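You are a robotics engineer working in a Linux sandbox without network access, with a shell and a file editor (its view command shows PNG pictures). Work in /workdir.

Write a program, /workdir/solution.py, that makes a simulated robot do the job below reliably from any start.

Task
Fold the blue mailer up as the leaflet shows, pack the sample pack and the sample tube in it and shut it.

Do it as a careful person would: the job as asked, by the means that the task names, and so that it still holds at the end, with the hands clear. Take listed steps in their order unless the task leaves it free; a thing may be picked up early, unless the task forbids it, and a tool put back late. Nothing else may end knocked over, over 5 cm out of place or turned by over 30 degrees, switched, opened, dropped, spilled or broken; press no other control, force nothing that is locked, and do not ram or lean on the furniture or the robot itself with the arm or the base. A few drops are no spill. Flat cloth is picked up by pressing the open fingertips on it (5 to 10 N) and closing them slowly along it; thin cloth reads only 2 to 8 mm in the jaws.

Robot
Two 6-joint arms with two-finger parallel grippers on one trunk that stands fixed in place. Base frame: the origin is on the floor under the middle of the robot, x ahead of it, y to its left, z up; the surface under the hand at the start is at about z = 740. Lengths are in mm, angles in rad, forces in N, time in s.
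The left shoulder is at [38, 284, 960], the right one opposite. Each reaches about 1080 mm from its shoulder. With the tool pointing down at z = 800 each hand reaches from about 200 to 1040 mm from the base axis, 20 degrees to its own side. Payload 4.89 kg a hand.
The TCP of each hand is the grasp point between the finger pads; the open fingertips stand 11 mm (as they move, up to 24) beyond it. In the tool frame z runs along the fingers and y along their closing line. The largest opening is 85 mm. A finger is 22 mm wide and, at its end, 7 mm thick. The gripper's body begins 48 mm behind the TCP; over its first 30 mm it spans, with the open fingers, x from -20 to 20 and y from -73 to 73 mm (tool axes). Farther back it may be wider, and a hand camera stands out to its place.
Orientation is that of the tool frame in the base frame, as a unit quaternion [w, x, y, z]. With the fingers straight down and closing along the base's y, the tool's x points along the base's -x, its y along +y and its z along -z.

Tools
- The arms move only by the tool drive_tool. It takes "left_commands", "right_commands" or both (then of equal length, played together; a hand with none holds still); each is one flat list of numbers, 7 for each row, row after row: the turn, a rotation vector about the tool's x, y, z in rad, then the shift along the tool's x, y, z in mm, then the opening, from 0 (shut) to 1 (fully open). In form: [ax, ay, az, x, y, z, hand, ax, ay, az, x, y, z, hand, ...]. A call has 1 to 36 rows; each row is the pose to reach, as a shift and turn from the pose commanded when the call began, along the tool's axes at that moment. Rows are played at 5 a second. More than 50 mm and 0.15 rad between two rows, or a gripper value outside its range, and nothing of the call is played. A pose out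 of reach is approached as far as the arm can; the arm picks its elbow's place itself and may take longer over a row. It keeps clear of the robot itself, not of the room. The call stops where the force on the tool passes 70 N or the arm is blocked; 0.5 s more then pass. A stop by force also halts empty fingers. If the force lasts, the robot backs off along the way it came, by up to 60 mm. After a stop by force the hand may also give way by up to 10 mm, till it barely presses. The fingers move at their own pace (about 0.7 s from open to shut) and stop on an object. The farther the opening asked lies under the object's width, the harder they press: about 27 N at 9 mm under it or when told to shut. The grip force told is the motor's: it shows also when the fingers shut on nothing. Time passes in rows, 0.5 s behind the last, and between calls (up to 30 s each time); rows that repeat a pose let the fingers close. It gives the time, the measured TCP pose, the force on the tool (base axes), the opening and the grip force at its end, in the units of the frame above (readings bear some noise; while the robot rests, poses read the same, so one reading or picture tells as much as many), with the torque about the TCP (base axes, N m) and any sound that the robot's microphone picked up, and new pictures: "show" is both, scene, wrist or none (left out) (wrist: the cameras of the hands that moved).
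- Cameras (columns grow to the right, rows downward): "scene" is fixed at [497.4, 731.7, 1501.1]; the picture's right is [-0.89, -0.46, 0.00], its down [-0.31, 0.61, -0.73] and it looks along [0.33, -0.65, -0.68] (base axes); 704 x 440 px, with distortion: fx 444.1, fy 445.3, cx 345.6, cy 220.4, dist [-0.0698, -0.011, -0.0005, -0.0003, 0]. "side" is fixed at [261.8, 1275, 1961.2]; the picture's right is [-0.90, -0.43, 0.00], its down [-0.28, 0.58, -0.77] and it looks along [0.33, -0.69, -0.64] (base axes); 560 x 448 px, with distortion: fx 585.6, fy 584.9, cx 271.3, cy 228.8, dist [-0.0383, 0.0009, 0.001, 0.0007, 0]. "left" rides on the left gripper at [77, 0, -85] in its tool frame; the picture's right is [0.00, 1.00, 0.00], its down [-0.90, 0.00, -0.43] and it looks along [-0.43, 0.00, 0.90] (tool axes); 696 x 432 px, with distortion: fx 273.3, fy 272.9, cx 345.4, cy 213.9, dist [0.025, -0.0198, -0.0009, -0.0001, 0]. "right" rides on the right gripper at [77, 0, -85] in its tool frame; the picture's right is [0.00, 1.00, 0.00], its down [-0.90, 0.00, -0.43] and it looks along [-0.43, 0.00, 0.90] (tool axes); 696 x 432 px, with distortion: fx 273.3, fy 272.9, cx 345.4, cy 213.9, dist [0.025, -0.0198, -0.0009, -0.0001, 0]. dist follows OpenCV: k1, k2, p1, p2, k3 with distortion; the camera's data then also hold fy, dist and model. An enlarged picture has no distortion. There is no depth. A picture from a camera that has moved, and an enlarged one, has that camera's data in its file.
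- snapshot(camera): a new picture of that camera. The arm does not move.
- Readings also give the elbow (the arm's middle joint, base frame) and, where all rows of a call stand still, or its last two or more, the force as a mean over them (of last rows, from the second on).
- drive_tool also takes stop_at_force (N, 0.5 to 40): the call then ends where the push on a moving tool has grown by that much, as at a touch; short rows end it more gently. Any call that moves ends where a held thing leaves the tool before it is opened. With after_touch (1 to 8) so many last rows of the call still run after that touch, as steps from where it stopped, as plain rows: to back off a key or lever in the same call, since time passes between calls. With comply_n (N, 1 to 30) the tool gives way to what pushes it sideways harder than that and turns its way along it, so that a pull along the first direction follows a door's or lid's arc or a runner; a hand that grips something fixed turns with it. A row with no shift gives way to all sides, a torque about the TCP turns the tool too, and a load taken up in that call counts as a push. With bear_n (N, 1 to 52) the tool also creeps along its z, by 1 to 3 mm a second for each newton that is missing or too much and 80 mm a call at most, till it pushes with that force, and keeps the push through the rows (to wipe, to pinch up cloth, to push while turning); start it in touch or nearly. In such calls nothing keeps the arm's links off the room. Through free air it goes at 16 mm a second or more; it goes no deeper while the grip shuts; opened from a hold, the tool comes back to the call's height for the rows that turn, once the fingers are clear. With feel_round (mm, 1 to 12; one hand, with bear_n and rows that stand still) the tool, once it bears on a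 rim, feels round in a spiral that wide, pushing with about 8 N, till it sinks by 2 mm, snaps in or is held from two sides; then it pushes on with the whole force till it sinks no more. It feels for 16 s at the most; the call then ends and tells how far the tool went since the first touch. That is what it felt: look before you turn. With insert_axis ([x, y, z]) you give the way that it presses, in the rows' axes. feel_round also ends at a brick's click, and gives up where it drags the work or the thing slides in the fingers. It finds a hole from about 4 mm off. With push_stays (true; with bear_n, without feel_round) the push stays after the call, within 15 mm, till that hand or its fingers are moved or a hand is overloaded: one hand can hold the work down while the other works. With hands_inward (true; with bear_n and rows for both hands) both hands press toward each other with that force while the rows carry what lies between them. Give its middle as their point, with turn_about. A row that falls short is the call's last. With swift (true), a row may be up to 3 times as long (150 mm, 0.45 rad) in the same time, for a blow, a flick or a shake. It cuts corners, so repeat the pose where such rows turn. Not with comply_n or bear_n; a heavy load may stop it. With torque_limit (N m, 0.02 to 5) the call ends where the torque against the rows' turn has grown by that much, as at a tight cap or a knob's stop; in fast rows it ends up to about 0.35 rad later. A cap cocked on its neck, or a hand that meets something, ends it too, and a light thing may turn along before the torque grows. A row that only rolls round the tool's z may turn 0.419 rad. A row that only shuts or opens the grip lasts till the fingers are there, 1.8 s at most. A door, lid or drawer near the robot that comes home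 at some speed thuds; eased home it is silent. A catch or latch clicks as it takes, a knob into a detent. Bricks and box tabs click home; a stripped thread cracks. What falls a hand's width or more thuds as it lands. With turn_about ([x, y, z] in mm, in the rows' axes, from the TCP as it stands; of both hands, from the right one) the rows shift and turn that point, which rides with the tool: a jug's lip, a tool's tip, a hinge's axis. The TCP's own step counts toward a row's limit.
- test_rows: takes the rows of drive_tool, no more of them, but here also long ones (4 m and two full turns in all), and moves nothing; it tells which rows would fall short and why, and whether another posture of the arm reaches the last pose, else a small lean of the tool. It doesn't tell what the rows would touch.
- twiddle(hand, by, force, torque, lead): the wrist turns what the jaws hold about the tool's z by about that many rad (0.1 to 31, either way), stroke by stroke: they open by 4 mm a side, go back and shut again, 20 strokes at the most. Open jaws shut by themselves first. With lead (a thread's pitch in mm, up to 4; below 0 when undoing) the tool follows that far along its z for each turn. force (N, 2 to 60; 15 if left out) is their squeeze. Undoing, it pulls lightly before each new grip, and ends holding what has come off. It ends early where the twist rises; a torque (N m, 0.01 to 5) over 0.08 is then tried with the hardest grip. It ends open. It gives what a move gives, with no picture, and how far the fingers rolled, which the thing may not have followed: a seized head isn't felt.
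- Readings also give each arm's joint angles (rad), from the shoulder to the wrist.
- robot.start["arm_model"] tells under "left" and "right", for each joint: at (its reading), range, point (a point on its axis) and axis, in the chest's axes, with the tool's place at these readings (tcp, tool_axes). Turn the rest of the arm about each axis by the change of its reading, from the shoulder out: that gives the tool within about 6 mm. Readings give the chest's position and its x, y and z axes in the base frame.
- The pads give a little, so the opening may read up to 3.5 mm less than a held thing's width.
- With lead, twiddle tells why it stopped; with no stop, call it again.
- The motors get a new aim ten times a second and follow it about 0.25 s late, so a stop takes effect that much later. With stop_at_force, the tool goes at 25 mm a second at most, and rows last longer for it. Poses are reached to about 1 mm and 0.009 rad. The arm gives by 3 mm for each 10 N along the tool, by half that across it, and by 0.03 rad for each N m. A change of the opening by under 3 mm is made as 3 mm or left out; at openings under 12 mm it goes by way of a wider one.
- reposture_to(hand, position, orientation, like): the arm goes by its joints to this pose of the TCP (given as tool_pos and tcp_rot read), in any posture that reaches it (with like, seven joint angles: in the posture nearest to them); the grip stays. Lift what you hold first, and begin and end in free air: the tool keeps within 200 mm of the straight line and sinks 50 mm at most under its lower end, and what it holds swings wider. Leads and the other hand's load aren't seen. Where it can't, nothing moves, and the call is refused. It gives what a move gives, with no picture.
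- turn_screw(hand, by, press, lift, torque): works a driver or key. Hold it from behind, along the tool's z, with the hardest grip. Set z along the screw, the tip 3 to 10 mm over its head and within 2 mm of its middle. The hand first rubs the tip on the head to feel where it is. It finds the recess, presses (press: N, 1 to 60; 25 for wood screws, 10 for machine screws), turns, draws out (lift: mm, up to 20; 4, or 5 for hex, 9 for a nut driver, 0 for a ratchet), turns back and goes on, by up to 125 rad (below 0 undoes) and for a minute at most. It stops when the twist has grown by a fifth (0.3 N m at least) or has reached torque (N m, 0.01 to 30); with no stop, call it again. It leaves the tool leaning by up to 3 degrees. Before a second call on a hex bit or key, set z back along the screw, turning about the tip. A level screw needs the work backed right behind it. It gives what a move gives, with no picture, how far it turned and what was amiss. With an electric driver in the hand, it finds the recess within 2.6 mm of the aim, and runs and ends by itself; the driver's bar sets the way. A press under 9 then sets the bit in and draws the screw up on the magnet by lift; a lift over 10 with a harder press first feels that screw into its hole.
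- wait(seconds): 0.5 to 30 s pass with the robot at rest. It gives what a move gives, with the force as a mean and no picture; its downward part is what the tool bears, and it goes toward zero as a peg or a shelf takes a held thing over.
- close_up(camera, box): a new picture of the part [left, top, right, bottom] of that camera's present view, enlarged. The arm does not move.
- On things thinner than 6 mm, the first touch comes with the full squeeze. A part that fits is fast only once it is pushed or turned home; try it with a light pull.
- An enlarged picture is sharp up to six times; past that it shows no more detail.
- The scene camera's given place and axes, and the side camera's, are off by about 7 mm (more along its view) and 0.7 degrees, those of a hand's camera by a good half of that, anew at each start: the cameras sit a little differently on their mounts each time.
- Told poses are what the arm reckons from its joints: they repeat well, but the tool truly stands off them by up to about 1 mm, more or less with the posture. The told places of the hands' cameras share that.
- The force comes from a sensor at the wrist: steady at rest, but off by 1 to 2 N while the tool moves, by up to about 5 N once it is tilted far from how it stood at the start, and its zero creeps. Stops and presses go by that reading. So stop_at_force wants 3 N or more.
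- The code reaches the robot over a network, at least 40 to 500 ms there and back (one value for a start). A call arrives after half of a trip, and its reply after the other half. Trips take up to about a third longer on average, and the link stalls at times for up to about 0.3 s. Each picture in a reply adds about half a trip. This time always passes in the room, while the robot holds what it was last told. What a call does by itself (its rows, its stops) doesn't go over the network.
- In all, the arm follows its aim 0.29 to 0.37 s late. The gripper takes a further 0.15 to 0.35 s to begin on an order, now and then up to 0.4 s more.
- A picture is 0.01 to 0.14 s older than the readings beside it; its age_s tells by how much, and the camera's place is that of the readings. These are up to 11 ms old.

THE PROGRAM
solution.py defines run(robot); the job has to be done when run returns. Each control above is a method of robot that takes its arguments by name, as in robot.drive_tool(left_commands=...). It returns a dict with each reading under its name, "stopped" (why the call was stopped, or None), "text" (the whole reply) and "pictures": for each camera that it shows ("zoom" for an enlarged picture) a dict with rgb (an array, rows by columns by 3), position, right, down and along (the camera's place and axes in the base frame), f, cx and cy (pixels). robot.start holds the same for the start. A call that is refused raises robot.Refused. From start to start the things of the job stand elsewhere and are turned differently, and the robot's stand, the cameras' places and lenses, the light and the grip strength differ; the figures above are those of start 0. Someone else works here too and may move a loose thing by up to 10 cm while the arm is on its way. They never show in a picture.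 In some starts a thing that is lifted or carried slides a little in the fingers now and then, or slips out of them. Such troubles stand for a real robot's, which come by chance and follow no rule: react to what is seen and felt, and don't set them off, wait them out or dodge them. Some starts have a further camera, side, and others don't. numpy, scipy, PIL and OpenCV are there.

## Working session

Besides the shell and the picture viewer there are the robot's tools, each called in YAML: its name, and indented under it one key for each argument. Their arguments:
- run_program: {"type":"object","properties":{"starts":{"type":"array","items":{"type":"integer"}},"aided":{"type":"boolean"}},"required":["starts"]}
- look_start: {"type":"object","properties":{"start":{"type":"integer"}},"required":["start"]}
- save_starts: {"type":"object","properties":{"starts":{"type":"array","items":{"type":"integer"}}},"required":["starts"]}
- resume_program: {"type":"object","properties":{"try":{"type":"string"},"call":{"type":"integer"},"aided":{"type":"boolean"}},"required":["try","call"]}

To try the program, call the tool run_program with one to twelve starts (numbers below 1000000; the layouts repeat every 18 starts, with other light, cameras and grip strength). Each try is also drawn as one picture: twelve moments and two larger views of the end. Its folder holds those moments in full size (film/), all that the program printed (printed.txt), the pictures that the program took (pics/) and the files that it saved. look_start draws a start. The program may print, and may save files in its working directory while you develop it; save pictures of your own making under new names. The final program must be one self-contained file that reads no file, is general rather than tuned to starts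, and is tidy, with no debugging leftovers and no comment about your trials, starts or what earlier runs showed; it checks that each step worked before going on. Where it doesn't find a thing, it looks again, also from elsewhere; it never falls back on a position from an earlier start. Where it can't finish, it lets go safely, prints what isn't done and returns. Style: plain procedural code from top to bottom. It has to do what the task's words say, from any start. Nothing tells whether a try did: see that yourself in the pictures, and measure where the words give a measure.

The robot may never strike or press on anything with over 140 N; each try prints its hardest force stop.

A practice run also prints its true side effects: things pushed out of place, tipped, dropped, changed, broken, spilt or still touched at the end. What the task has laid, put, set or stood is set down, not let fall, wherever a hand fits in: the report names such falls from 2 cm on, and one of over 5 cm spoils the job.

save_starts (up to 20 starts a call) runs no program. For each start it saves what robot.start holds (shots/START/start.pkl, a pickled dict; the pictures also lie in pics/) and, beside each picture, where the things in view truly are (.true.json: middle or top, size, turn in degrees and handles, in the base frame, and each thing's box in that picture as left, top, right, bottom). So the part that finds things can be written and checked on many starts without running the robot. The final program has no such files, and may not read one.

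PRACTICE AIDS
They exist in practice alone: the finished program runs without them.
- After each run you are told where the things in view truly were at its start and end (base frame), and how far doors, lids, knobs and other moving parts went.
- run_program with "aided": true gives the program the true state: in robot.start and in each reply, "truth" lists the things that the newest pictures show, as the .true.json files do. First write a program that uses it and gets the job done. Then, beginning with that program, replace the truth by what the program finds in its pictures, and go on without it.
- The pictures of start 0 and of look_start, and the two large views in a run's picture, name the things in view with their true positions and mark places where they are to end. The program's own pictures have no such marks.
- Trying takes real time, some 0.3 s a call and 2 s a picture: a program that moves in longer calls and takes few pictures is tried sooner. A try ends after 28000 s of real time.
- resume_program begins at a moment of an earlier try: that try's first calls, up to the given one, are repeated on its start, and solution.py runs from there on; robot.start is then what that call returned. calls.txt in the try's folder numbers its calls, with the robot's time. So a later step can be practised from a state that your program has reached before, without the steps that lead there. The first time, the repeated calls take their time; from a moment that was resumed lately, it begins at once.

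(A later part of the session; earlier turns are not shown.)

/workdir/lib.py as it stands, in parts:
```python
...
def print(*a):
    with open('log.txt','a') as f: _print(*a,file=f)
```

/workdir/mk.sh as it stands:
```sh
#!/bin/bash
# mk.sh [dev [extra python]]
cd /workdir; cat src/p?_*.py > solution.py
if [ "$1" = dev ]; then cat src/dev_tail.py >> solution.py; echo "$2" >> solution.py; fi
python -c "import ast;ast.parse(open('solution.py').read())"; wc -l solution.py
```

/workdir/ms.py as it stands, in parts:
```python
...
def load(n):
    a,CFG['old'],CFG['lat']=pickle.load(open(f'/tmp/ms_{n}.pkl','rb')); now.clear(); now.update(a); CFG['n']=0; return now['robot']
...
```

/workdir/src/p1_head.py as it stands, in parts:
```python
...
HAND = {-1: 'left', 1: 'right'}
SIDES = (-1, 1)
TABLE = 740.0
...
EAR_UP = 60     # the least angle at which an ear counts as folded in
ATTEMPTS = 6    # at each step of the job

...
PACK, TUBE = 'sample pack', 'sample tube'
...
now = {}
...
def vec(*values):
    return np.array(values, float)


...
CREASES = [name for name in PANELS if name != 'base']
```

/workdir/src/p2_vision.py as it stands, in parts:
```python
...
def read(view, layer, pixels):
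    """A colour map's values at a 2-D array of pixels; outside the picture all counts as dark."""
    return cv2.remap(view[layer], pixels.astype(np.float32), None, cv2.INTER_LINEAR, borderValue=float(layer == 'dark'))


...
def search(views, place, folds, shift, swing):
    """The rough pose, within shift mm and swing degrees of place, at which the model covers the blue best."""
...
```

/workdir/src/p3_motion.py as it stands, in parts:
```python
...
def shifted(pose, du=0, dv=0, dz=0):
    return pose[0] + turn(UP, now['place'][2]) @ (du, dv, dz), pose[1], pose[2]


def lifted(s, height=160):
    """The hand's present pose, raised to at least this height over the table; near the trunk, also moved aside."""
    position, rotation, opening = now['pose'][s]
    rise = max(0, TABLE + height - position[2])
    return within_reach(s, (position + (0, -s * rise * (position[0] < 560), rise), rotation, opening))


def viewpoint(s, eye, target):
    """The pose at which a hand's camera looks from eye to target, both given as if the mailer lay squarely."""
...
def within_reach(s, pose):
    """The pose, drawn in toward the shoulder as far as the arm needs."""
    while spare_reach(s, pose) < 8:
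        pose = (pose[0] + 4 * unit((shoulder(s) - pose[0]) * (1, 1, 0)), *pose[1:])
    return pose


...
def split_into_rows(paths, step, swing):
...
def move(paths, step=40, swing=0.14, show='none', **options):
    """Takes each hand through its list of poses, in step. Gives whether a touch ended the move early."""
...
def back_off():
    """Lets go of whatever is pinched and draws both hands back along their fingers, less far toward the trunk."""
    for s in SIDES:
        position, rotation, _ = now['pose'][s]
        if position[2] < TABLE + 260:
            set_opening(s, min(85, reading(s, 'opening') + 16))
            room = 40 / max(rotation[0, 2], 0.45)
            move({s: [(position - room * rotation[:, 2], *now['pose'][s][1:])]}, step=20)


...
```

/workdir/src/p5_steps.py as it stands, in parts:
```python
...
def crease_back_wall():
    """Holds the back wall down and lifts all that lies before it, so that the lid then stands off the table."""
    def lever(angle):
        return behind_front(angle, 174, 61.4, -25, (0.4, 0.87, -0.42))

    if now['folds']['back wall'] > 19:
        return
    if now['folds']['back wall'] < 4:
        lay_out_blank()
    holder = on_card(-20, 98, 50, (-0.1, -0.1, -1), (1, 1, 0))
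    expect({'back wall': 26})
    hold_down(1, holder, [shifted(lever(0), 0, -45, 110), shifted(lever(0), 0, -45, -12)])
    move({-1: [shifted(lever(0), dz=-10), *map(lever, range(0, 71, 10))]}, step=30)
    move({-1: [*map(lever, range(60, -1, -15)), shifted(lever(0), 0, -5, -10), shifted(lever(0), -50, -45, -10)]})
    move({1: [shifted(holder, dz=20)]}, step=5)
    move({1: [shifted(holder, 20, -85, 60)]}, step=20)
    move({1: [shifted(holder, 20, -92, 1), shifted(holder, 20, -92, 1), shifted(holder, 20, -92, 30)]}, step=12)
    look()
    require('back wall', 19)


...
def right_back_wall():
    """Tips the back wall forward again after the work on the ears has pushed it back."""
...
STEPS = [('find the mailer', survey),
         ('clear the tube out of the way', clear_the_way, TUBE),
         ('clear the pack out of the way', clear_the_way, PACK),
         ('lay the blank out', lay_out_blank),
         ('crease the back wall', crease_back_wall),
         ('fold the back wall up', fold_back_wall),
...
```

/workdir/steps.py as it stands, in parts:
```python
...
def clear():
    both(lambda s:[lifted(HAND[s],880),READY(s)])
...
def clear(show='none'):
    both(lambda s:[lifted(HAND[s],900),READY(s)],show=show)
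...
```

```bash
cd /workdir && python - <<'E'
import pickle,numpy as np,re,kin
np.set_printoptions(precision=2,suppress=True,linewidth=200)
o=pickle.load(open('runs/038_start123/probe.pkl','rb'))
T={}
for n,y,h,R,t in o[2:]:
    m=re.search(r'\(row (\d+): (.*?); short by ([\d.]+)',t)
    if m:
        row=int(m[1]); x=570-10*(row-3); T[n,y,h]=(x+min(float(m[3]),10),m[2][-10:],R)
    else: T[n,y,h]=(0,'',R)
for n in('lever','steep','side'):
    print(n,'x limit; rows z, cols y=0,60,120,200,300')
    for h in (730,790,850,900,980): print(h,[int(T[n,y,h][0]) for y in (0,60,120,200,300)])
print({v[1] for v in T.values()})
for (n,y,h),(x,_,R) in T.items():
    if x and n=='lever' and y in(0,120,300):
        k=kin.ik('left',np.array([x,y,h]),R); print(n,y,h,int(x),'W',np.round(k['W']),'W2',np.round(k['W2']),'W1',np.round(k['W1']),k['q'])
pickle.dump(T,open('/tmp/T.pkl','wb'))
E
```

```text
lever x limit; rows z, cols y=0,60,120,200,300
730 [439, 440, 478, 526, 530]
790 [445, 450, 456, 500, 530]
850 [418, 420, 420, 475, 519]
900 [0, 0, 355, 450, 500]
980 [0, 0, 346, 450, 500]
steep x limit; rows z, cols y=0,60,120,200,300
730 [430, 439, 445, 450, 499]
790 [0, 0, 346, 439, 484]
850 [0, 0, 0, 429, 480]
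900 [0, 0, 0, 430, 480]
980 [0, 0, 0, 380, 430]
side x limit; rows z, cols y=0,60,120,200,300
730 [396, 430, 460, 486, 530]
790 [406, 416, 440, 485, 520]
850 [380, 384, 426, 478, 489]
900 [0, 0, 400, 460, 498]
980 [0, 0, 400, 460, 470]
{'', "bot's body", ' shoulder)'}
lever 0 730 439 W [238.  93. 827.] W2 [206. 119. 736.] W1 [288. 216. 736.] [0.71 1.19 2.18 4.51 1.82 0.11]
lever 0 790 445 W [244.  93. 887.] W2 [212. 119. 796.] W1 [293. 217. 796.] [0.69 1.01 2.26 4.42 1.81 0.11]
lever 0 850 418 W [217.  93. 947.] W2 [186. 121. 856.] W1 [272. 214. 856.] [0.75 0.83 2.36 4.32 1.86 0.13]
lever 120 730 478 W [277. 213. 827.] W2 [238. 225. 736.] W1 [276. 346. 736.] [ 0.3   1.27  2.34  4.77  1.45 -0.05]
lever 120 790 456 W [255. 213. 887.] W2 [216. 226. 796.] W1 [257. 346. 796.] [ 0.33  1.11  2.48  4.75  1.48 -0.04]
lever 120 850 420 W [219. 213. 947.] W2 [181. 227. 856.] W1 [228. 345. 856.] [ 0.38  0.93  2.62  4.71  1.52 -0.02]
lever 120 900 355 W [154. 213. 997.] W2 [119. 232. 906.] W1 [181. 343. 906.] [0.52 0.76 2.77 4.69 1.65 0.03]
lever 120 980 346 W [ 145.  213. 1077.] W2 [110. 233. 986.] W1 [176. 342. 986.] [0.54 0.22 2.8  4.18 1.67 0.04]
lever 300 730 530 W [329. 393. 827.] W2 [278. 370. 744.] W1 [227. 486. 744.] [-0.42  1.34  2.44  4.77  0.81 -0.43]
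lever 300 790 530 W [329. 393. 887.] W2 [278. 370. 804.] W1 [227. 486. 804.] [-0.42  1.14  2.56  4.68  0.81 -0.43]
lever 300 850 519 W [318. 393. 947.] W2 [267. 369. 864.] W1 [213. 484. 864.] [-0.44  0.92  2.68  4.58  0.8  -0.44]
lever 300 900 500 W [299. 393. 997.] W2 [247. 366. 916.] W1 [189. 479. 916.] [-0.48  0.7   2.79  4.44  0.76 -0.48]
lever 300 980 500 W [ 299.  393. 1077.] W2 [247. 366. 996.] W1 [189. 479. 996.] [-0.48  0.15  2.79  3.89  0.76 -0.48]
```

```bash
cd /workdir
python - <<'E'
import glob
F={f:open(f).read() for f in sorted(glob.glob('src/p?_*.py'))}
def rep(a,b):
    hits=[f for f in F if a in F[f]]
    assert len(hits)==1 and F[hits[0]].count(a)==1,(a,hits)
    F[hits[0]]=F[hits[0]].replace(a,b)
rep('''    """The hand's present pose, raised to at least this height over the table; near the trunk, also moved aside."""
    position, rotation, opening = now['pose'][s]
    rise = max(0, TABLE + height - position[2])
    return within_reach(s, (position + (0, -s * rise * (position[0] < 560), rise), rotation, opening))
''','''    """The hand's present pose, raised to at least this height over the table."""
    pose = now['pose'][s]
    return within_reach(s, shifted(pose, dz=max(0, TABLE + height - pose[0][2])))
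''')
rep('''    """Lets go of whatever is pinched and draws both hands back along their fingers, less far toward the trunk."""''',
    '''    """Lets go of whatever is pinched and draws both hands back along their fingers, as far as the trunk allows."""''')
rep("room = 40 / max(rotation[0, 2], 0.45)","room = np.clip((position[0] - NEAREST) / max(rotation[0, 2], 0.01), 0, 90)")
rep("ATTEMPTS = 6 ","NEAREST = 480   # the least x of a hand that points ahead: its wrist has to stay clear of the trunk\nATTEMPTS = 6 ")
rep("""    move({-1: [*map(lever, range(60, -1, -15)), shifted(lever(0), 0, -5, -10), shifted(lever(0), -50, -45, -10)]})""",
    """    move({-1: [*map(lever, range(60, -1, -15)), shifted(lever(0), 0, -5, -10), shifted(lever(0), 0, -45, -10)]})""")
for f in F: open(f,'w').write(F[f])
E
./mk.sh; cat > dry_tail.py <<'E'

def dry_run(edge, dx, y, dyaw):
    """all rows of steps 4.. with the box always at the given offset from its goal"""
    import sys
    G = globals(); saved = dict(G); rec = []
    def move_(paths, step=40, swing=0.14, show='none', **o):
        f = sys._getframe(1)
        while f.f_code.co_name in ('hold_down', 'set_opening', 'carry', 'look'): f = f.f_back
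        tag = f'{f.f_code.co_name}:{f.f_lineno}'
        for row in split_into_rows(paths, step, swing):
            for s, p in row.items(): rec.append((tag, s, p))
            now['pose'].update(row)
        now['clicks'] += 1
    def measure_(views, expected):
        now['folds'].update(expected)
        if abs(now['place'][1]) < 1e-6: now['place'] = now['place'] + np.array([dx, y, dyaw]) * ((1, 1, 1) if now['place'][0] > edge + 30 else (.6, 1, .38))
        return True
    packed = set()
    def in_box_(n): r = n in packed; packed.add(n); return r
    G.update(move=move_, measure=measure_, wait=lambda s: None, adopt_measured_poses=lambda *a: None, hand_views=lambda: [], holds=lambda *a: True,
             reading=lambda s, n: {'opening': 3, 'wrist_force': (0, 0, 9), 'tool_pos': now['pose'][s][0]}[n], in_box=in_box_, lid_by_its_print=lambda v: 90,
             find_item=lambda v, n, c, sp, lifted=0: None if lifted else vec(edge + 110, 260 * (1 if n == PACK else -1), 40))
    keep = dict(now)
    now.update(clicks=0, held=None, unsure={}, edge=edge, place=vec(edge + 80 + dx, y, -90 + dyaw), views=[], folds=dict.fromkeys(CREASES, 0.0), play=dict.fromkeys(CREASES, 0))
    now['pose'] = {s: viewpoint(s, (s * 230, -170, 310), (0, 10, 40)) for s in SIDES}
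    for what, step, *a in STEPS[4:]:
        step(*a)
        if step is fold_ears and a == [1]: right_back_wall()
    now.clear(); now.update(keep); G.update(saved)
    return rec
CASES = [(579, -12.5, 19.5, 0), (579, -12.5, -19.5, 0), (579, 0, 19.5, 5), (579, 0, 19.5, -5), (579, 0, -19.5, 5), (579, 0, -19.5, -5), (584, 12.5, 19.5, 0), (634, 12.5, -19.5, 0), (634, 12.5, 19.5, 0)]
E
cat > dry.py <<'E'
import numpy as np, kin, glob
exec(''.join(open(f).read() for f in sorted(glob.glob('src/p?_*.py')))+open('dry_tail.py').read())
worst={}
for c in CASES:
    for tag,s,p in dry_run(*c):
        k=kin.ik(HAND[s],p[0],p[1]); w=worst.setdefault((tag,s),dict(x=9e9,q3=0,slack=9e9,s5=9,r=9e9))
        x=min(k['W2'][0],k['W1'][0],k['W'][0])
        if x<w['x']: w.update(x=x,at=np.round(p[0]).astype(int).tolist())
        w['q3']=max(w['q3'],k['q'][2]); w['slack']=min(w['slack'],k['slack']); w['s5']=min(w['s5'],abs(np.sin(k['q'][4])))
for (tag,s),w in worst.items():
    if w['x']<370 or w['q3']>2.45 or w['slack']<15 or w['s5']<.25: print(tag,s,{k:(round(float(v),2) if k!='at' else v) for k,v in w.items() if k!='r'})
E
python dry.py
```

```text
1301 solution.py
crease_back_wall:948 1 {'x': 400.37, 'q3': 2.08, 'slack': 4.82, 's5': 0.91, 'at': [563, -147, 1011]}
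crease_back_wall:948 -1 {'x': 237.41, 'q3': 2.48, 'slack': 374.87, 's5': 0.9, 'at': [474, 51, 817]}
crease_back_wall:949 -1 {'x': 259.34, 'q3': 2.27, 'slack': 335.51, 's5': 0.96, 'at': [496, 51, 726]}
crease_back_wall:950 -1 {'x': 237.41, 'q3': 2.27, 'slack': 356.64, 's5': 0.95, 'at': [474, 51, 727]}
crease_back_wall:954 -1 {'x': 237.41, 'q3': 2.48, 'slack': 350.79, 's5': 0.9, 'at': [474, 51, 762]}
fold_back_wall:974 1 {'x': 357.03, 'q3': 2.21, 'slack': 266.61, 's5': 0.86, 'at': [583, -73, 941]}
fold_back_wall:982 1 {'x': 323.33, 'q3': 2.07, 'slack': 281.48, 's5': 0.84, 'at': [566, -20, 835]}
fold_back_wall:983 1 {'x': 323.33, 'q3': 2.24, 'slack': 307.86, 's5': 0.84, 'at': [566, -20, 868]}
fold_front_wall:994 -1 {'x': 221.77, 'q3': 2.54, 'slack': 386.17, 's5': 0.9, 'at': [459, 76, 847]}
fold_front_wall:995 -1 {'x': 251.99, 'q3': 2.28, 'slack': 319.13, 's5': 0.96, 'at': [489, 56, 726]}
fold_front_wall:997 -1 {'x': 267.99, 'q3': 2.36, 'slack': 329.77, 's5': 0.98, 'at': [501, 58, 814]}
fold_front_wall:998 -1 {'x': 267.99, 'q3': 2.42, 'slack': 350.79, 's5': 0.9, 'at': [501, 58, 835]}
slide_box:894 1 {'x': 330.15, 'q3': 2.22, 'slack': 187.09, 's5': 0.93, 'at': [494, -148, 1009]}
slide_box:894 -1 {'x': 328.21, 'q3': 2.25, 'slack': 254.07, 's5': 0.92, 'at': [498, 182, 1013]}
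slide_box:902 -1 {'x': 324.48, 'q3': 2.24, 'slack': 254.07, 's5': 0.91, 'at': [498, 142, 1022]}
slide_box:902 1 {'x': 324.48, 'q3': 2.24, 'slack': 203.73, 's5': 0.91, 'at': [498, -142, 1022]}
crease_side:1054 1 {'x': 330.47, 'q3': 2.27, 'slack': 178.42, 's5': 0.63, 'at': [496, -175, 1008]}
crease_side:1054 -1 {'x': 330.56, 'q3': 2.24, 'slack': 178.42, 's5': 0.63, 'at': [502, 151, 1008]}
crease_side:1071 -1 {'x': 315.74, 'q3': 2.27, 'slack': 187.7, 's5': 0.91, 'at': [490, 162, 1022]}
crease_side:1071 1 {'x': 315.74, 'q3': 2.27, 'slack': 187.7, 's5': 0.91, 'at': [490, -162, 1022]}
shut_lid:1233 1 {'x': 451.3, 'q3': 1.92, 'slack': -8.42, 's5': 0.93, 'at': [613, -153, 1025]}
```

```bash
cd /workdir && cat mk.sh && wc -l solution.py && cat solution.py | sed -n 1,420p
```

```text
#!/bin/bash
# mk.sh [dev [extra python]]
cd /workdir; cat src/p?_*.py > solution.py
if [ "$1" = dev ]; then cat src/dev_tail.py >> solution.py; echo "$2" >> solution.py; fi
python -c "import ast;ast.parse(open('solution.py').read())"; wc -l solution.py
1301 solution.py
"""Folds the blue mailer, packs the sample tube and the sample pack in it and shuts it.

The mailer's frame: u to its right, v toward its lid, z up from the table, origin under the middle of its base.
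A side s is -1 (left) or +1 (right), for hands and for parts of the mailer alike. Angles are in degrees.
Card springs back to about half of what it was bent, so flaps that must stay up are bent well past upright.
"""
import re
from itertools import combinations_with_replacement

import cv2
import numpy as np
from scipy.spatial import cKDTree
from scipy.spatial.transform import Rotation

HAND = {-1: 'left', 1: 'right'}
SIDES = (-1, 1)
TABLE = 740.0
UP = (0, 0, 1)
DOWN = (0, 0, -1)
FRONT = (0, -1, 0)
CAMERA_ON_TOOL = (77, 0, -85)
BLANK_MIDDLE = (0, 62, 0)
BLUE = 0.25     # the least purity of the mailer's colour
CARRY = 16      # how high things are carried over bare table
EAR_UP = 60     # the least angle at which an ear counts as folded in
NEAREST = 480   # the least x of a hand that points ahead: its wrist has to stay clear of the trunk
ATTEMPTS = 6    # at each step of the job

# How far behind the table's edge the base lies: while the front wall overhangs it, and while the side flaps do.
FOLDING, OVERHANGING = 80, 20

# Fingertips in two opposite notches of the flat blank's outline cage it.
CORNER_PAIRS = [((-170.5, 70), (170.5, -70)), ((-170.5, -70), (170.5, 70)),
                ((-170.5, -70), (104.5, 245)), ((-104.5, 245), (170.5, -70))]

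# For each thing to pack: its size; the size, depth and height of its coloured part; how high and how tightly it is
# gripped; and the fingertips' place and lean where it is let go in the box.
PACK, TUBE = 'sample pack', 'sample tube'
ITEMS = {TUBE: dict(length=136, width=26, colour=(120, 22), flanks=(3, 11), seen_at=12,
                    grip=4, squeeze=6, berth=(8, 33, 15), lean=25),
         PACK: dict(length=85, width=52, colour=(85, 52), flanks=(17, 17), seen_at=10,
                    grip=9, squeeze=5, berth=(20, -13, 24), lean=0)}

# What is known at the moment: the last reply, each hand's commanded pose, the mailer's pose and folds, and so on.
now = {}


class Failed(Exception):
    """A step did not do what it should."""


# ---------------------------------------------------------------- geometry

def vec(*values):
    return np.array(values, float)


def unit(v):
    return np.asarray(v, float) / np.linalg.norm(v)


def cos_sin(degrees):
    return np.cos(np.radians(degrees)), np.sin(np.radians(degrees))


def wrap(degrees):
    return (degrees + 180) % 360 - 180


def turn(axis, degrees):
    return Rotation.from_rotvec(np.asarray(axis, float) * np.radians(degrees)).as_matrix()


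def axes(z, x):
    """The rotation with this z axis and an x axis as near to x as can be."""
    z = unit(z)
    x = unit(x - z * (z @ x))
    return np.column_stack([x, np.cross(z, x), z])


def to_base(points, place=None):
    """From the mailer's frame, as it lies at place = (x, y, yaw), to the base frame."""
    x, y, yaw = now['place'] if place is None else place
    return np.asarray(points, float) @ turn(UP, yaw).T + (x, y, TABLE)


def to_mailer(points, place=None):
    x, y, yaw = now['place'] if place is None else place
    return (np.asarray(points, float) - (x, y, TABLE)) @ turn(UP, yaw)


def rectangle(u0, u1, v0, v1):
    return [(u0, v0), (u1, v0), (u1, v1), (u0, v1)]


def make_panels():
    """The flat blank: for each panel its parent, a point of its crease, the way it leads off, and its outline."""
    ear = [(100, 64.5), (154, 65), (158, 68), (158, 106), (135, 120), (100, 122)]
    wing = [(92, 126), (102, 127), (112, 133), (127, 149), (146, 180), (146, 217), (92, 237)]
    half_tuck = [(87.5, 244), (87.5, 281), (84.8, 291), (77.5, 298.3), (67.5, 301)]
    table = [('base', None, (0, 0), (0, 0), rectangle(-103.2, 103.2, -61.4, 61.4)),
             ('front wall', 'base', (0, -61.4), (0, -1), rectangle(-100.5, 100.5, -124.4, -61.4)),
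             ('back wall', 'base', (0, 61.4), (0, 1), rectangle(-100.5, 100.5, 61.4, 124.4)),
             ('lid', 'back wall', (0, 124.4), (0, 1), rectangle(-92, 92, 124.4, 244)),
             ('tuck', 'lid', (0, 244), (0, 1), half_tuck + [(-u, v) for u, v in half_tuck[::-1]])]
    for s in SIDES:
        side = HAND[s] + ' '
        for name, parent, crease, outline in (
                ('front ear', 'front wall', 100, [(u, -v) for u, v in ear]),
                ('back ear', 'back wall', 100, ear),
                ('wing', 'lid', 92, wing),
                ('outer wall', 'base', 103.2, rectangle(103.2, 166.4, -62, 62)),
                ('wall top', side + 'outer wall', 166.4, rectangle(166.4, 173, -58, 58)),
                ('inner wall', side + 'wall top', 173, [(173, -58), (235, -55), (235, 55), (173, 58)])):
            table.append((side + name, parent, (s * crease, 0), (s, 0), [(s * u, v) for u, v in outline]))
    panels = {}
    for name, parent, pivot, way, outline in table:
        corners = np.array(outline, float)
        along = np.roll(corners, -1, 0) - corners
        normals = along[:, ::-1] * (1, -1) / np.linalg.norm(along, axis=1)[:, None]
        normals *= np.sign(((corners - corners.mean(0)) * normals).sum(1))[:, None]
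        rim = [(*(a + d * f), *n) for a, d, n in zip(corners, along, normals)
               for count in [int(np.linalg.norm(d) / 6)] for f in (np.arange(count) + 0.5) / max(count, 1)]
        panels[name] = dict(parent=parent, pivot=vec(*pivot, 0), axis=vec(way[1], -way[0], 0),
                            corners=corners, normals=normals, rim=np.array(rim))
    for name, panel in panels.items():
        beyond = panel['rim'][:, :2] + 0.3 * panel['rim'][:, 2:]
        joined = [covers(other, beyond) for key, other in panels.items()
                  if name == other['parent'] or key == panel['parent']]
        panel['cut'] = ~np.any(joined, 0)
    return panels


def covers(panel, points):
    """Which of these points of the flat blank lie on the panel."""
    return (points @ panel['normals'].T <= (panel['corners'] * panel['normals']).sum(1) + 0.6).all(1)


def panel_poses(place, folds):
    """For each panel the rotation and shift that take its flat coordinates to the base frame."""
    poses = {'base': (turn(UP, place[2]), vec(place[0], place[1], TABLE + 1.5))}
    for name, panel in PANELS.items():
        if panel['parent']:
            rotation, origin = poses[panel['parent']]
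            folded = rotation @ turn(panel['axis'], folds[name])
            poses[name] = (folded, origin + (rotation - folded) @ panel['pivot'])
    return poses


PANELS = make_panels()
CREASES = [name for name in PANELS if name != 'base']


# ---------------------------------------------------------------- seeing

def make_view(side, picture):
    """A hand camera's picture with its colour maps; its brightest part, the table top, sets the white balance."""
    rgb = cv2.GaussianBlur(picture['rgb'].astype(np.float32), (0, 0), 0.6)
    white = np.median(rgb[rgb.min(2) >= np.percentile(rgb.min(2), 85)], axis=0) + 1
    red, green, blue = (rgb * white.mean() / white).transpose(2, 0, 1)
    purity = np.where(blue > green, (blue - red) / (blue + red + 20), 0)
    dark = (np.maximum(np.maximum(red, green), blue) < 52) & (green - red < 14) & (purity < 0.4)
    maps = {'purity': purity, 'blueness': blue - (red + green) / 2, 'dark': dark,
            'grey': np.minimum(np.minimum(red, green), blue),
            PACK: (green - blue > 0.35 * green + 15) & (red > 0.95 * green) & (red < 1.5 * green),
            TUBE: (red - green > 0.11 * red + 6) & (green - blue < 0.9 * (red - green)) & (blue < 1.1 * green + 5)}
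    return dict(picture, side=side, **{name: values.astype(np.float32) for name, values in maps.items()})


def camera(view, mount=None):
    """The camera's place and axes (columns: right, down, along), corrected for how it sits on its mount."""
    mount = now['mount'][view['side']] if mount is None else mount
    told = np.column_stack([view['right'], view['down'], view['along']])
    return view['position'] + told @ mount[:3], told @ turn(mount[3:], 1)


def project(view, points, mount=None):
    position, rotation = camera(view, mount)
    local = (points - position) @ rotation
    depth = np.maximum(local[..., 2], 1e-3)
    x, y = local[..., 0] / depth, local[..., 1] / depth
    k1, k2, p1, p2, k3 = view.get('dist', np.zeros(5))
    r2 = np.minimum(x * x + y * y, 2.5)
    scale = 1 + r2 * (k1 + r2 * (k2 + r2 * k3))
    x, y = x * scale + 2 * p1 * x * y + p2 * (r2 + 2 * x * x), y * scale + p1 * (r2 + 2 * y * y) + 2 * p2 * x * y
    return np.clip(np.stack([view['f'] * x + view['cx'], view.get('fy', view['f']) * y + view['cy']], -1), -9e3, 9e3)


def read(view, layer, pixels):
    """A colour map's values at a 2-D array of pixels; outside the picture all counts as dark."""
    return cv2.remap(view[layer], pixels.astype(np.float32), None, cv2.INTER_LINEAR, borderValue=float(layer == 'dark'))


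def hidden_by(poses, eye, points):
    """For the ray to each point and each panel: the share of the way at which they meet (inf if they don't)."""
    shares = []
    for name, (rotation, origin) in poses.items():
        start, way = (eye - origin) @ rotation, (points - eye) @ rotation
        share = -start[2] / np.where(np.abs(way[:, 2]) < 1e-9, 1e-9, way[:, 2])
        hit = (share > 0) & covers(PANELS[name], start[:2] + share[:, None] * way[:, :2])
        shares.append(np.where(hit, share, np.inf))
    return np.array(shares)


def visible_edges(view, poses, mount=None):
    """Points where the blue should end in this view: on the outline, and on cut edges that face the camera.

    Gives their panels' numbers, their flat coordinates, their places and a step outward from each.
    """
    eye = camera(view, mount)[0]
    parts = []
    for number, (name, (rotation, origin)) in enumerate(poses.items()):
        rim = PANELS[name]['rim']
        facing = unit(eye - origin - rotation[:, :2] @ rim[:, :2].mean(0)) @ rotation[:, 2]
        flat = np.column_stack([rim[:, :2], np.full(len(rim), 1.5 * np.sign(facing))])
        parts.append((np.full(len(rim), number), flat, flat @ rotation.T + origin, rim[:, 2:] @ rotation[:, :2].T,
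                      np.cross(rim[:, 2:] @ rotation[:, :2].T, rotation[:, 2]), PANELS[name]['cut'],
                      np.full(len(rim), abs(facing) > 0.15)))
    number, flat, points, outward, tangent, cut, broad = (np.concatenate(part) for part in zip(*parts))
    ray = (points - eye) / np.linalg.norm(points - eye, axis=1)[:, None]
    step = np.cross(ray, tangent)
    step *= (np.sign((step * outward).sum(1)) / (np.linalg.norm(step, axis=1) + 1e-9))[:, None]
    on_outline = np.all([np.isinf(hidden_by(poses, eye, points + far * step)).all(0) for far in (2.2, 5)], 0)
    in_front = (hidden_by(poses, eye, points) > 0.995).all(0) & (hidden_by(poses, eye, points + 3 * step) > 1.03).all(0)
    keep = broad & (on_outline | (cut & in_front & ((outward * ray).sum(1) < -0.35)))
    return number[keep], flat[keep], points[keep], step[keep]


def match_edges(view, points, step, reach, mount=None):
    """Looks across each edge, reach pixels to either side, for the nearest place where the blue ends.

    Gives the pixels found, the directions looked along, whether one was found and whether one could have been.
    """
    pixels = project(view, points, mount)
    across = project(view, points + step, mount) - pixels
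    across /= np.linalg.norm(across, axis=1)[:, None] + 1e-9
    offsets = np.arange(-reach - 3, reach + 3.1, 0.5)
    lines = pixels[:, None] + offsets[:, None] * across[:, None]
    blueness, purity, dark = (read(view, layer, lines) for layer in ('blueness', 'purity', 'dark'))
    at = np.arange(6, len(offsets) - 6)
    before, fall, after = (blueness[:, at + k - 1] - blueness[:, at + k + 1] for k in (-1, 0, 1))
    beyond = np.min([purity[:, at + k] for k in range(1, 6)], 0)
    good = ((fall > 7) & (fall >= before) & (fall > after) & (purity[:, at - 5] > BLUE)
            & (beyond < 0.6 * purity[:, at - 5]) & (dark[:, at + 6] < 0.5))
    best = np.argmin(np.where(good, np.abs(offsets[at]), np.inf), 1)
    pick = np.arange(len(pixels)), best
    fine = 0.25 * (after[pick] - before[pick]) / np.maximum(2 * fall[pick] - before[pick] - after[pick], 1e-6)
    found = pixels + (offsets[at][best] + fine)[:, None] * across
    middle = len(offsets) // 2
    return found, across, good[pick], dark[:, middle - 6:middle + 7].max(1) < 0.5


def support(views, place, folds, reach=2):
    """How many edge points of the model the pictures bear out, and how many they could."""
    poses = panel_poses(place, folds)
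    seen = total = 0
    for view in views:
        _, _, points, step = visible_edges(view, poses)
        if len(points):
            _, _, found, free = match_edges(view, points, step, reach)
            seen, total = seen + (found & free).sum(), total + free.sum()
    return seen, total


def fit(views, place, folds, mount_play=0.0):
    """Moves the model, its folds and (with mount_play) the cameras till its edges lie on those in the pictures."""
    def unpack(x):
        return panel_poses(x[:3], dict(zip(CREASES, x[3:-12]))), {-1: x[-12:-6], 1: x[-6:]}

    def misses(x):
        poses, mounts = unpack(x)
        rotations, origins = (np.array(part) for part in zip(*poses.values()))
        return np.concatenate([((project(view, np.einsum('nij,nj->ni', rotations[number], flat) + origins[number],
                                         mounts[view['side']]) - found) * across).sum(1)
                               for view, number, flat, found, across in matches])

    prior = np.r_[place, [folds[name] for name in CREASES], now['mount'][-1], now['mount'][1]]
    play = np.r_[30, 30, 10, [now['play'][name] for name in CREASES], np.tile([4, 4, 4, 0.4, 0.4, 0.4], 2) * mount_play]
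    free = np.flatnonzero(play)
    x = prior.copy()
    for reach in (14, 9, 6, 4, 3, 2):
        poses, mounts = unpack(x)
        matches = []
        for view in views:
            number, flat, points, step = visible_edges(view, poses, mounts[view['side']])
            if len(points):
                found, across, ok, _ = match_edges(view, points, step, reach, mounts[view['side']])
                matches.append((view, number[ok], flat[ok], found[ok], across[ok]))
        if sum(len(match[1]) for match in matches) < 20:
            break
        miss = misses(x)
        slopes = np.column_stack([(misses(x + 0.01 * np.eye(len(x))[i]) - miss) / 0.01 for i in free])
        change = np.zeros(len(free))
        for _ in range(5):
            weight = 0.5 / (1 + ((miss + slopes @ change) / (0.3 * reach)) ** 2)
            change = -np.linalg.solve(slopes.T * weight @ slopes + np.diag(play[free] ** -2.0),
                                      slopes.T * weight @ miss + (x - prior)[free] / play[free] ** 2)
        x[free] += change
    return x[:3], dict(zip(CREASES, x[3:-12])), unpack(x)[1]


def search(views, place, folds, shift, swing):
    """The rough pose, within shift mm and swing degrees of place, at which the model covers the blue best."""
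    poses = panel_poses((0, 0, 0), folds)
    inside, rims = [], []
    for name, (rotation, origin) in poses.items():
        rim = PANELS[name]['rim'][::4]
        inside.append((rim[:, :2] - 3 * rim[:, 2:]) @ rotation[:, :2].T + origin)
        rims.append((rim[:, :2] + 14 * rim[:, 2:]) @ rotation[:, :2].T + origin)
    inside, rims = np.concatenate(inside), np.concatenate(rims)
    steps = np.arange(-shift, shift + 1, 14)
    shifts = np.array([(place[0] + dx, place[1] + dy, 0) for dx in steps for dy in steps])
    best = (-np.inf, place)
    for yaw in place[2] + np.arange(-swing, swing + 1, 7.5):
        score = np.zeros(len(shifts))
        spin = turn(UP, yaw)
        for view in views:
            eye = (camera(view)[0] - (place[0], place[1], 0)) @ spin
            outside = rims[np.isinf(hidden_by(poses, eye, rims)).all(0)]
            for points, sign in ((inside, 1), (outside, -1)):
                pixels = project(view, shifts[:, None] + points @ spin.T)
                is_blue = read(view, 'purity', pixels) > BLUE
                score += sign * ((2 * is_blue - 1) * (1 - read(view, 'dark', pixels))).sum(1)
        if score.max() > best[0]:
            best = (score.max(), vec(*shifts[score.argmax(), :2], wrap(yaw)))
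    return best[1]


def carried_by(crease):
    carried = [crease]
    for name in CREASES:
        if PANELS[name]['parent'] in carried:
            carried.append(name)
    return carried


def scan(views, place, folds, crease):
    """The angle of one crease that the pictures bear out best."""
    angles = np.arange(-9, 118, 3.0)
    seen, total = np.transpose([support(views, place, {**folds, crease: angle}, 4) for angle in angles])
    return angles[np.argmax(seen - 2 * (total - seen) - 0.12 * np.abs(angles - folds[crease]))]


def ground(centre, span, spacing, height):
    """A level square grid of points about a centre, at a height over the table."""
    steps = np.arange(-span, span + 0.1, spacing)
    return np.dstack([*np.meshgrid(centre[0] + steps, centre[1] + steps), np.full((len(steps),) * 2, TABLE + height)])


def find_edge(views):
    """The x of the table's near edge, from cameras that stand over the table; None if it is not seen."""
    points = ground((640, 0), 330, 1, 0)[::6, 180:480]
    found = []
    for view in views:
        pixels = project(view, points)
        grey = read(view, 'grey', pixels)
        outside = (pixels < 0).any(2) | (pixels > view['rgb'].shape[1::-1]).any(2)
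        unseen = outside | (read(view, 'purity', pixels) > BLUE)
        rise = np.where(cv2.dilate(unseen.astype(np.uint8), np.ones((1, 15)))[:, 2:-2], 0, grey[:, 4:] - grey[:, :-4])
        found.extend(points[0, 2 + rise.argmax(1), 0][rise.max(1) > 35])
    found = np.array(found)
    agreeing = max((found[np.abs(found - x) < 3] for x in found), key=len, default=[])
    return agreeing.mean() if len(agreeing) >= 30 else None


def find_item(views, name, centre, span, lifted=0):
    """Where the pack or the tube is, as (x, y, yaw), within span of centre; None if it is not seen whole."""
    item = ITEMS[name]
    points = ground(centre, span, 1.5, lifted + item['seen_at'])
    sightings = []
    for view in views:
        mask = (read(view, name, project(view, points)) > 0.5).astype(np.uint8)
        mask = cv2.morphologyEx(mask, cv2.MORPH_CLOSE, np.ones((9, 9)))
        mask = cv2.morphologyEx(mask, cv2.MORPH_OPEN, np.ones((3, 3)))
        patches = sorted(cv2.findContours(mask, cv2.RETR_EXTERNAL, cv2.CHAIN_APPROX_NONE)[0], key=len)[-6:]
        # Glare may cut the colour in two, so pairs of patches are tried as well.
        for first, second in combinations_with_replacement(patches, 2):
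            columns, rows = np.concatenate([first, second])[:, 0].T
            (x, y), (length, width), yaw = cv2.minAreaRect(points[rows, columns, :2].astype(np.float32))
            area = cv2.contourArea(first) + (0 if second is first else cv2.contourArea(second))
            if width > length:
                length, width, yaw = width, length, yaw + 90
            ray = (vec(x, y, points[0, 0, 2]) - camera(view)[0]) @ turn(UP, yaw)
            slant = np.abs(ray[:2] / ray[2])
            excess = vec(length, width) - item['colour'] - item['flanks'] * slant
            sized = abs(excess[0]) < 11 and -11 < excess[1] < (45 if lifted else 11)
            if sized and 1.5 ** 2 * area > 0.4 * length * width:
                sightings.append((np.linalg.norm(ray) + 20 * np.abs(excess).sum() * (second is not first), x, y, yaw))
    return vec(*min(sightings)[1:]) if sightings else None


def coloured_share(views, name, place, half_length, half_width, height):
    """The share of a level rectangle about a place that shows the colour of the pack or the tube."""
    u, v = np.meshgrid(np.linspace(-half_length, half_length, 60), np.linspace(-half_width, half_width, 40))
    points = to_base(np.dstack([u, v, np.full(u.shape, height)]), place)
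    return max(read(view, name, project(view, points)).mean() for view in views)


def lid_by_its_print(views):
    """The angle at which the lid's print looks alike from both hands; a nearly shut lid hardly shows in outline."""
    def likeness(angle):
        cos, sin = cos_sin(angle)
        points = to_base(np.dstack([u, 61.4 - radius * sin, 66 + radius * cos]))
        return np.corrcoef([read(view, 'grey', project(view, points)).ravel() for view in views])[0, 1]

    u, radius = np.meshgrid(np.arange(-80, 81), np.arange(15, 106))
    return max(range(66, 97), key=likeness)


# ---------------------------------------------------------------- moving
# A hand's pose is (position, rotation, opening) in the base frame.

def finger_length(opening):
    """How far the fingertips stand beyond the TCP."""
    return np.sqrt(57.5 ** 2 - (opening / 2 - 5.7) ** 2) - 33


def tips_at(point, z=DOWN, x=FRONT, opening=0, facing=None, back=0, place=None):
    """The pose that has the fingertips at a point, with these tool axes, all in the mailer's frame.
```

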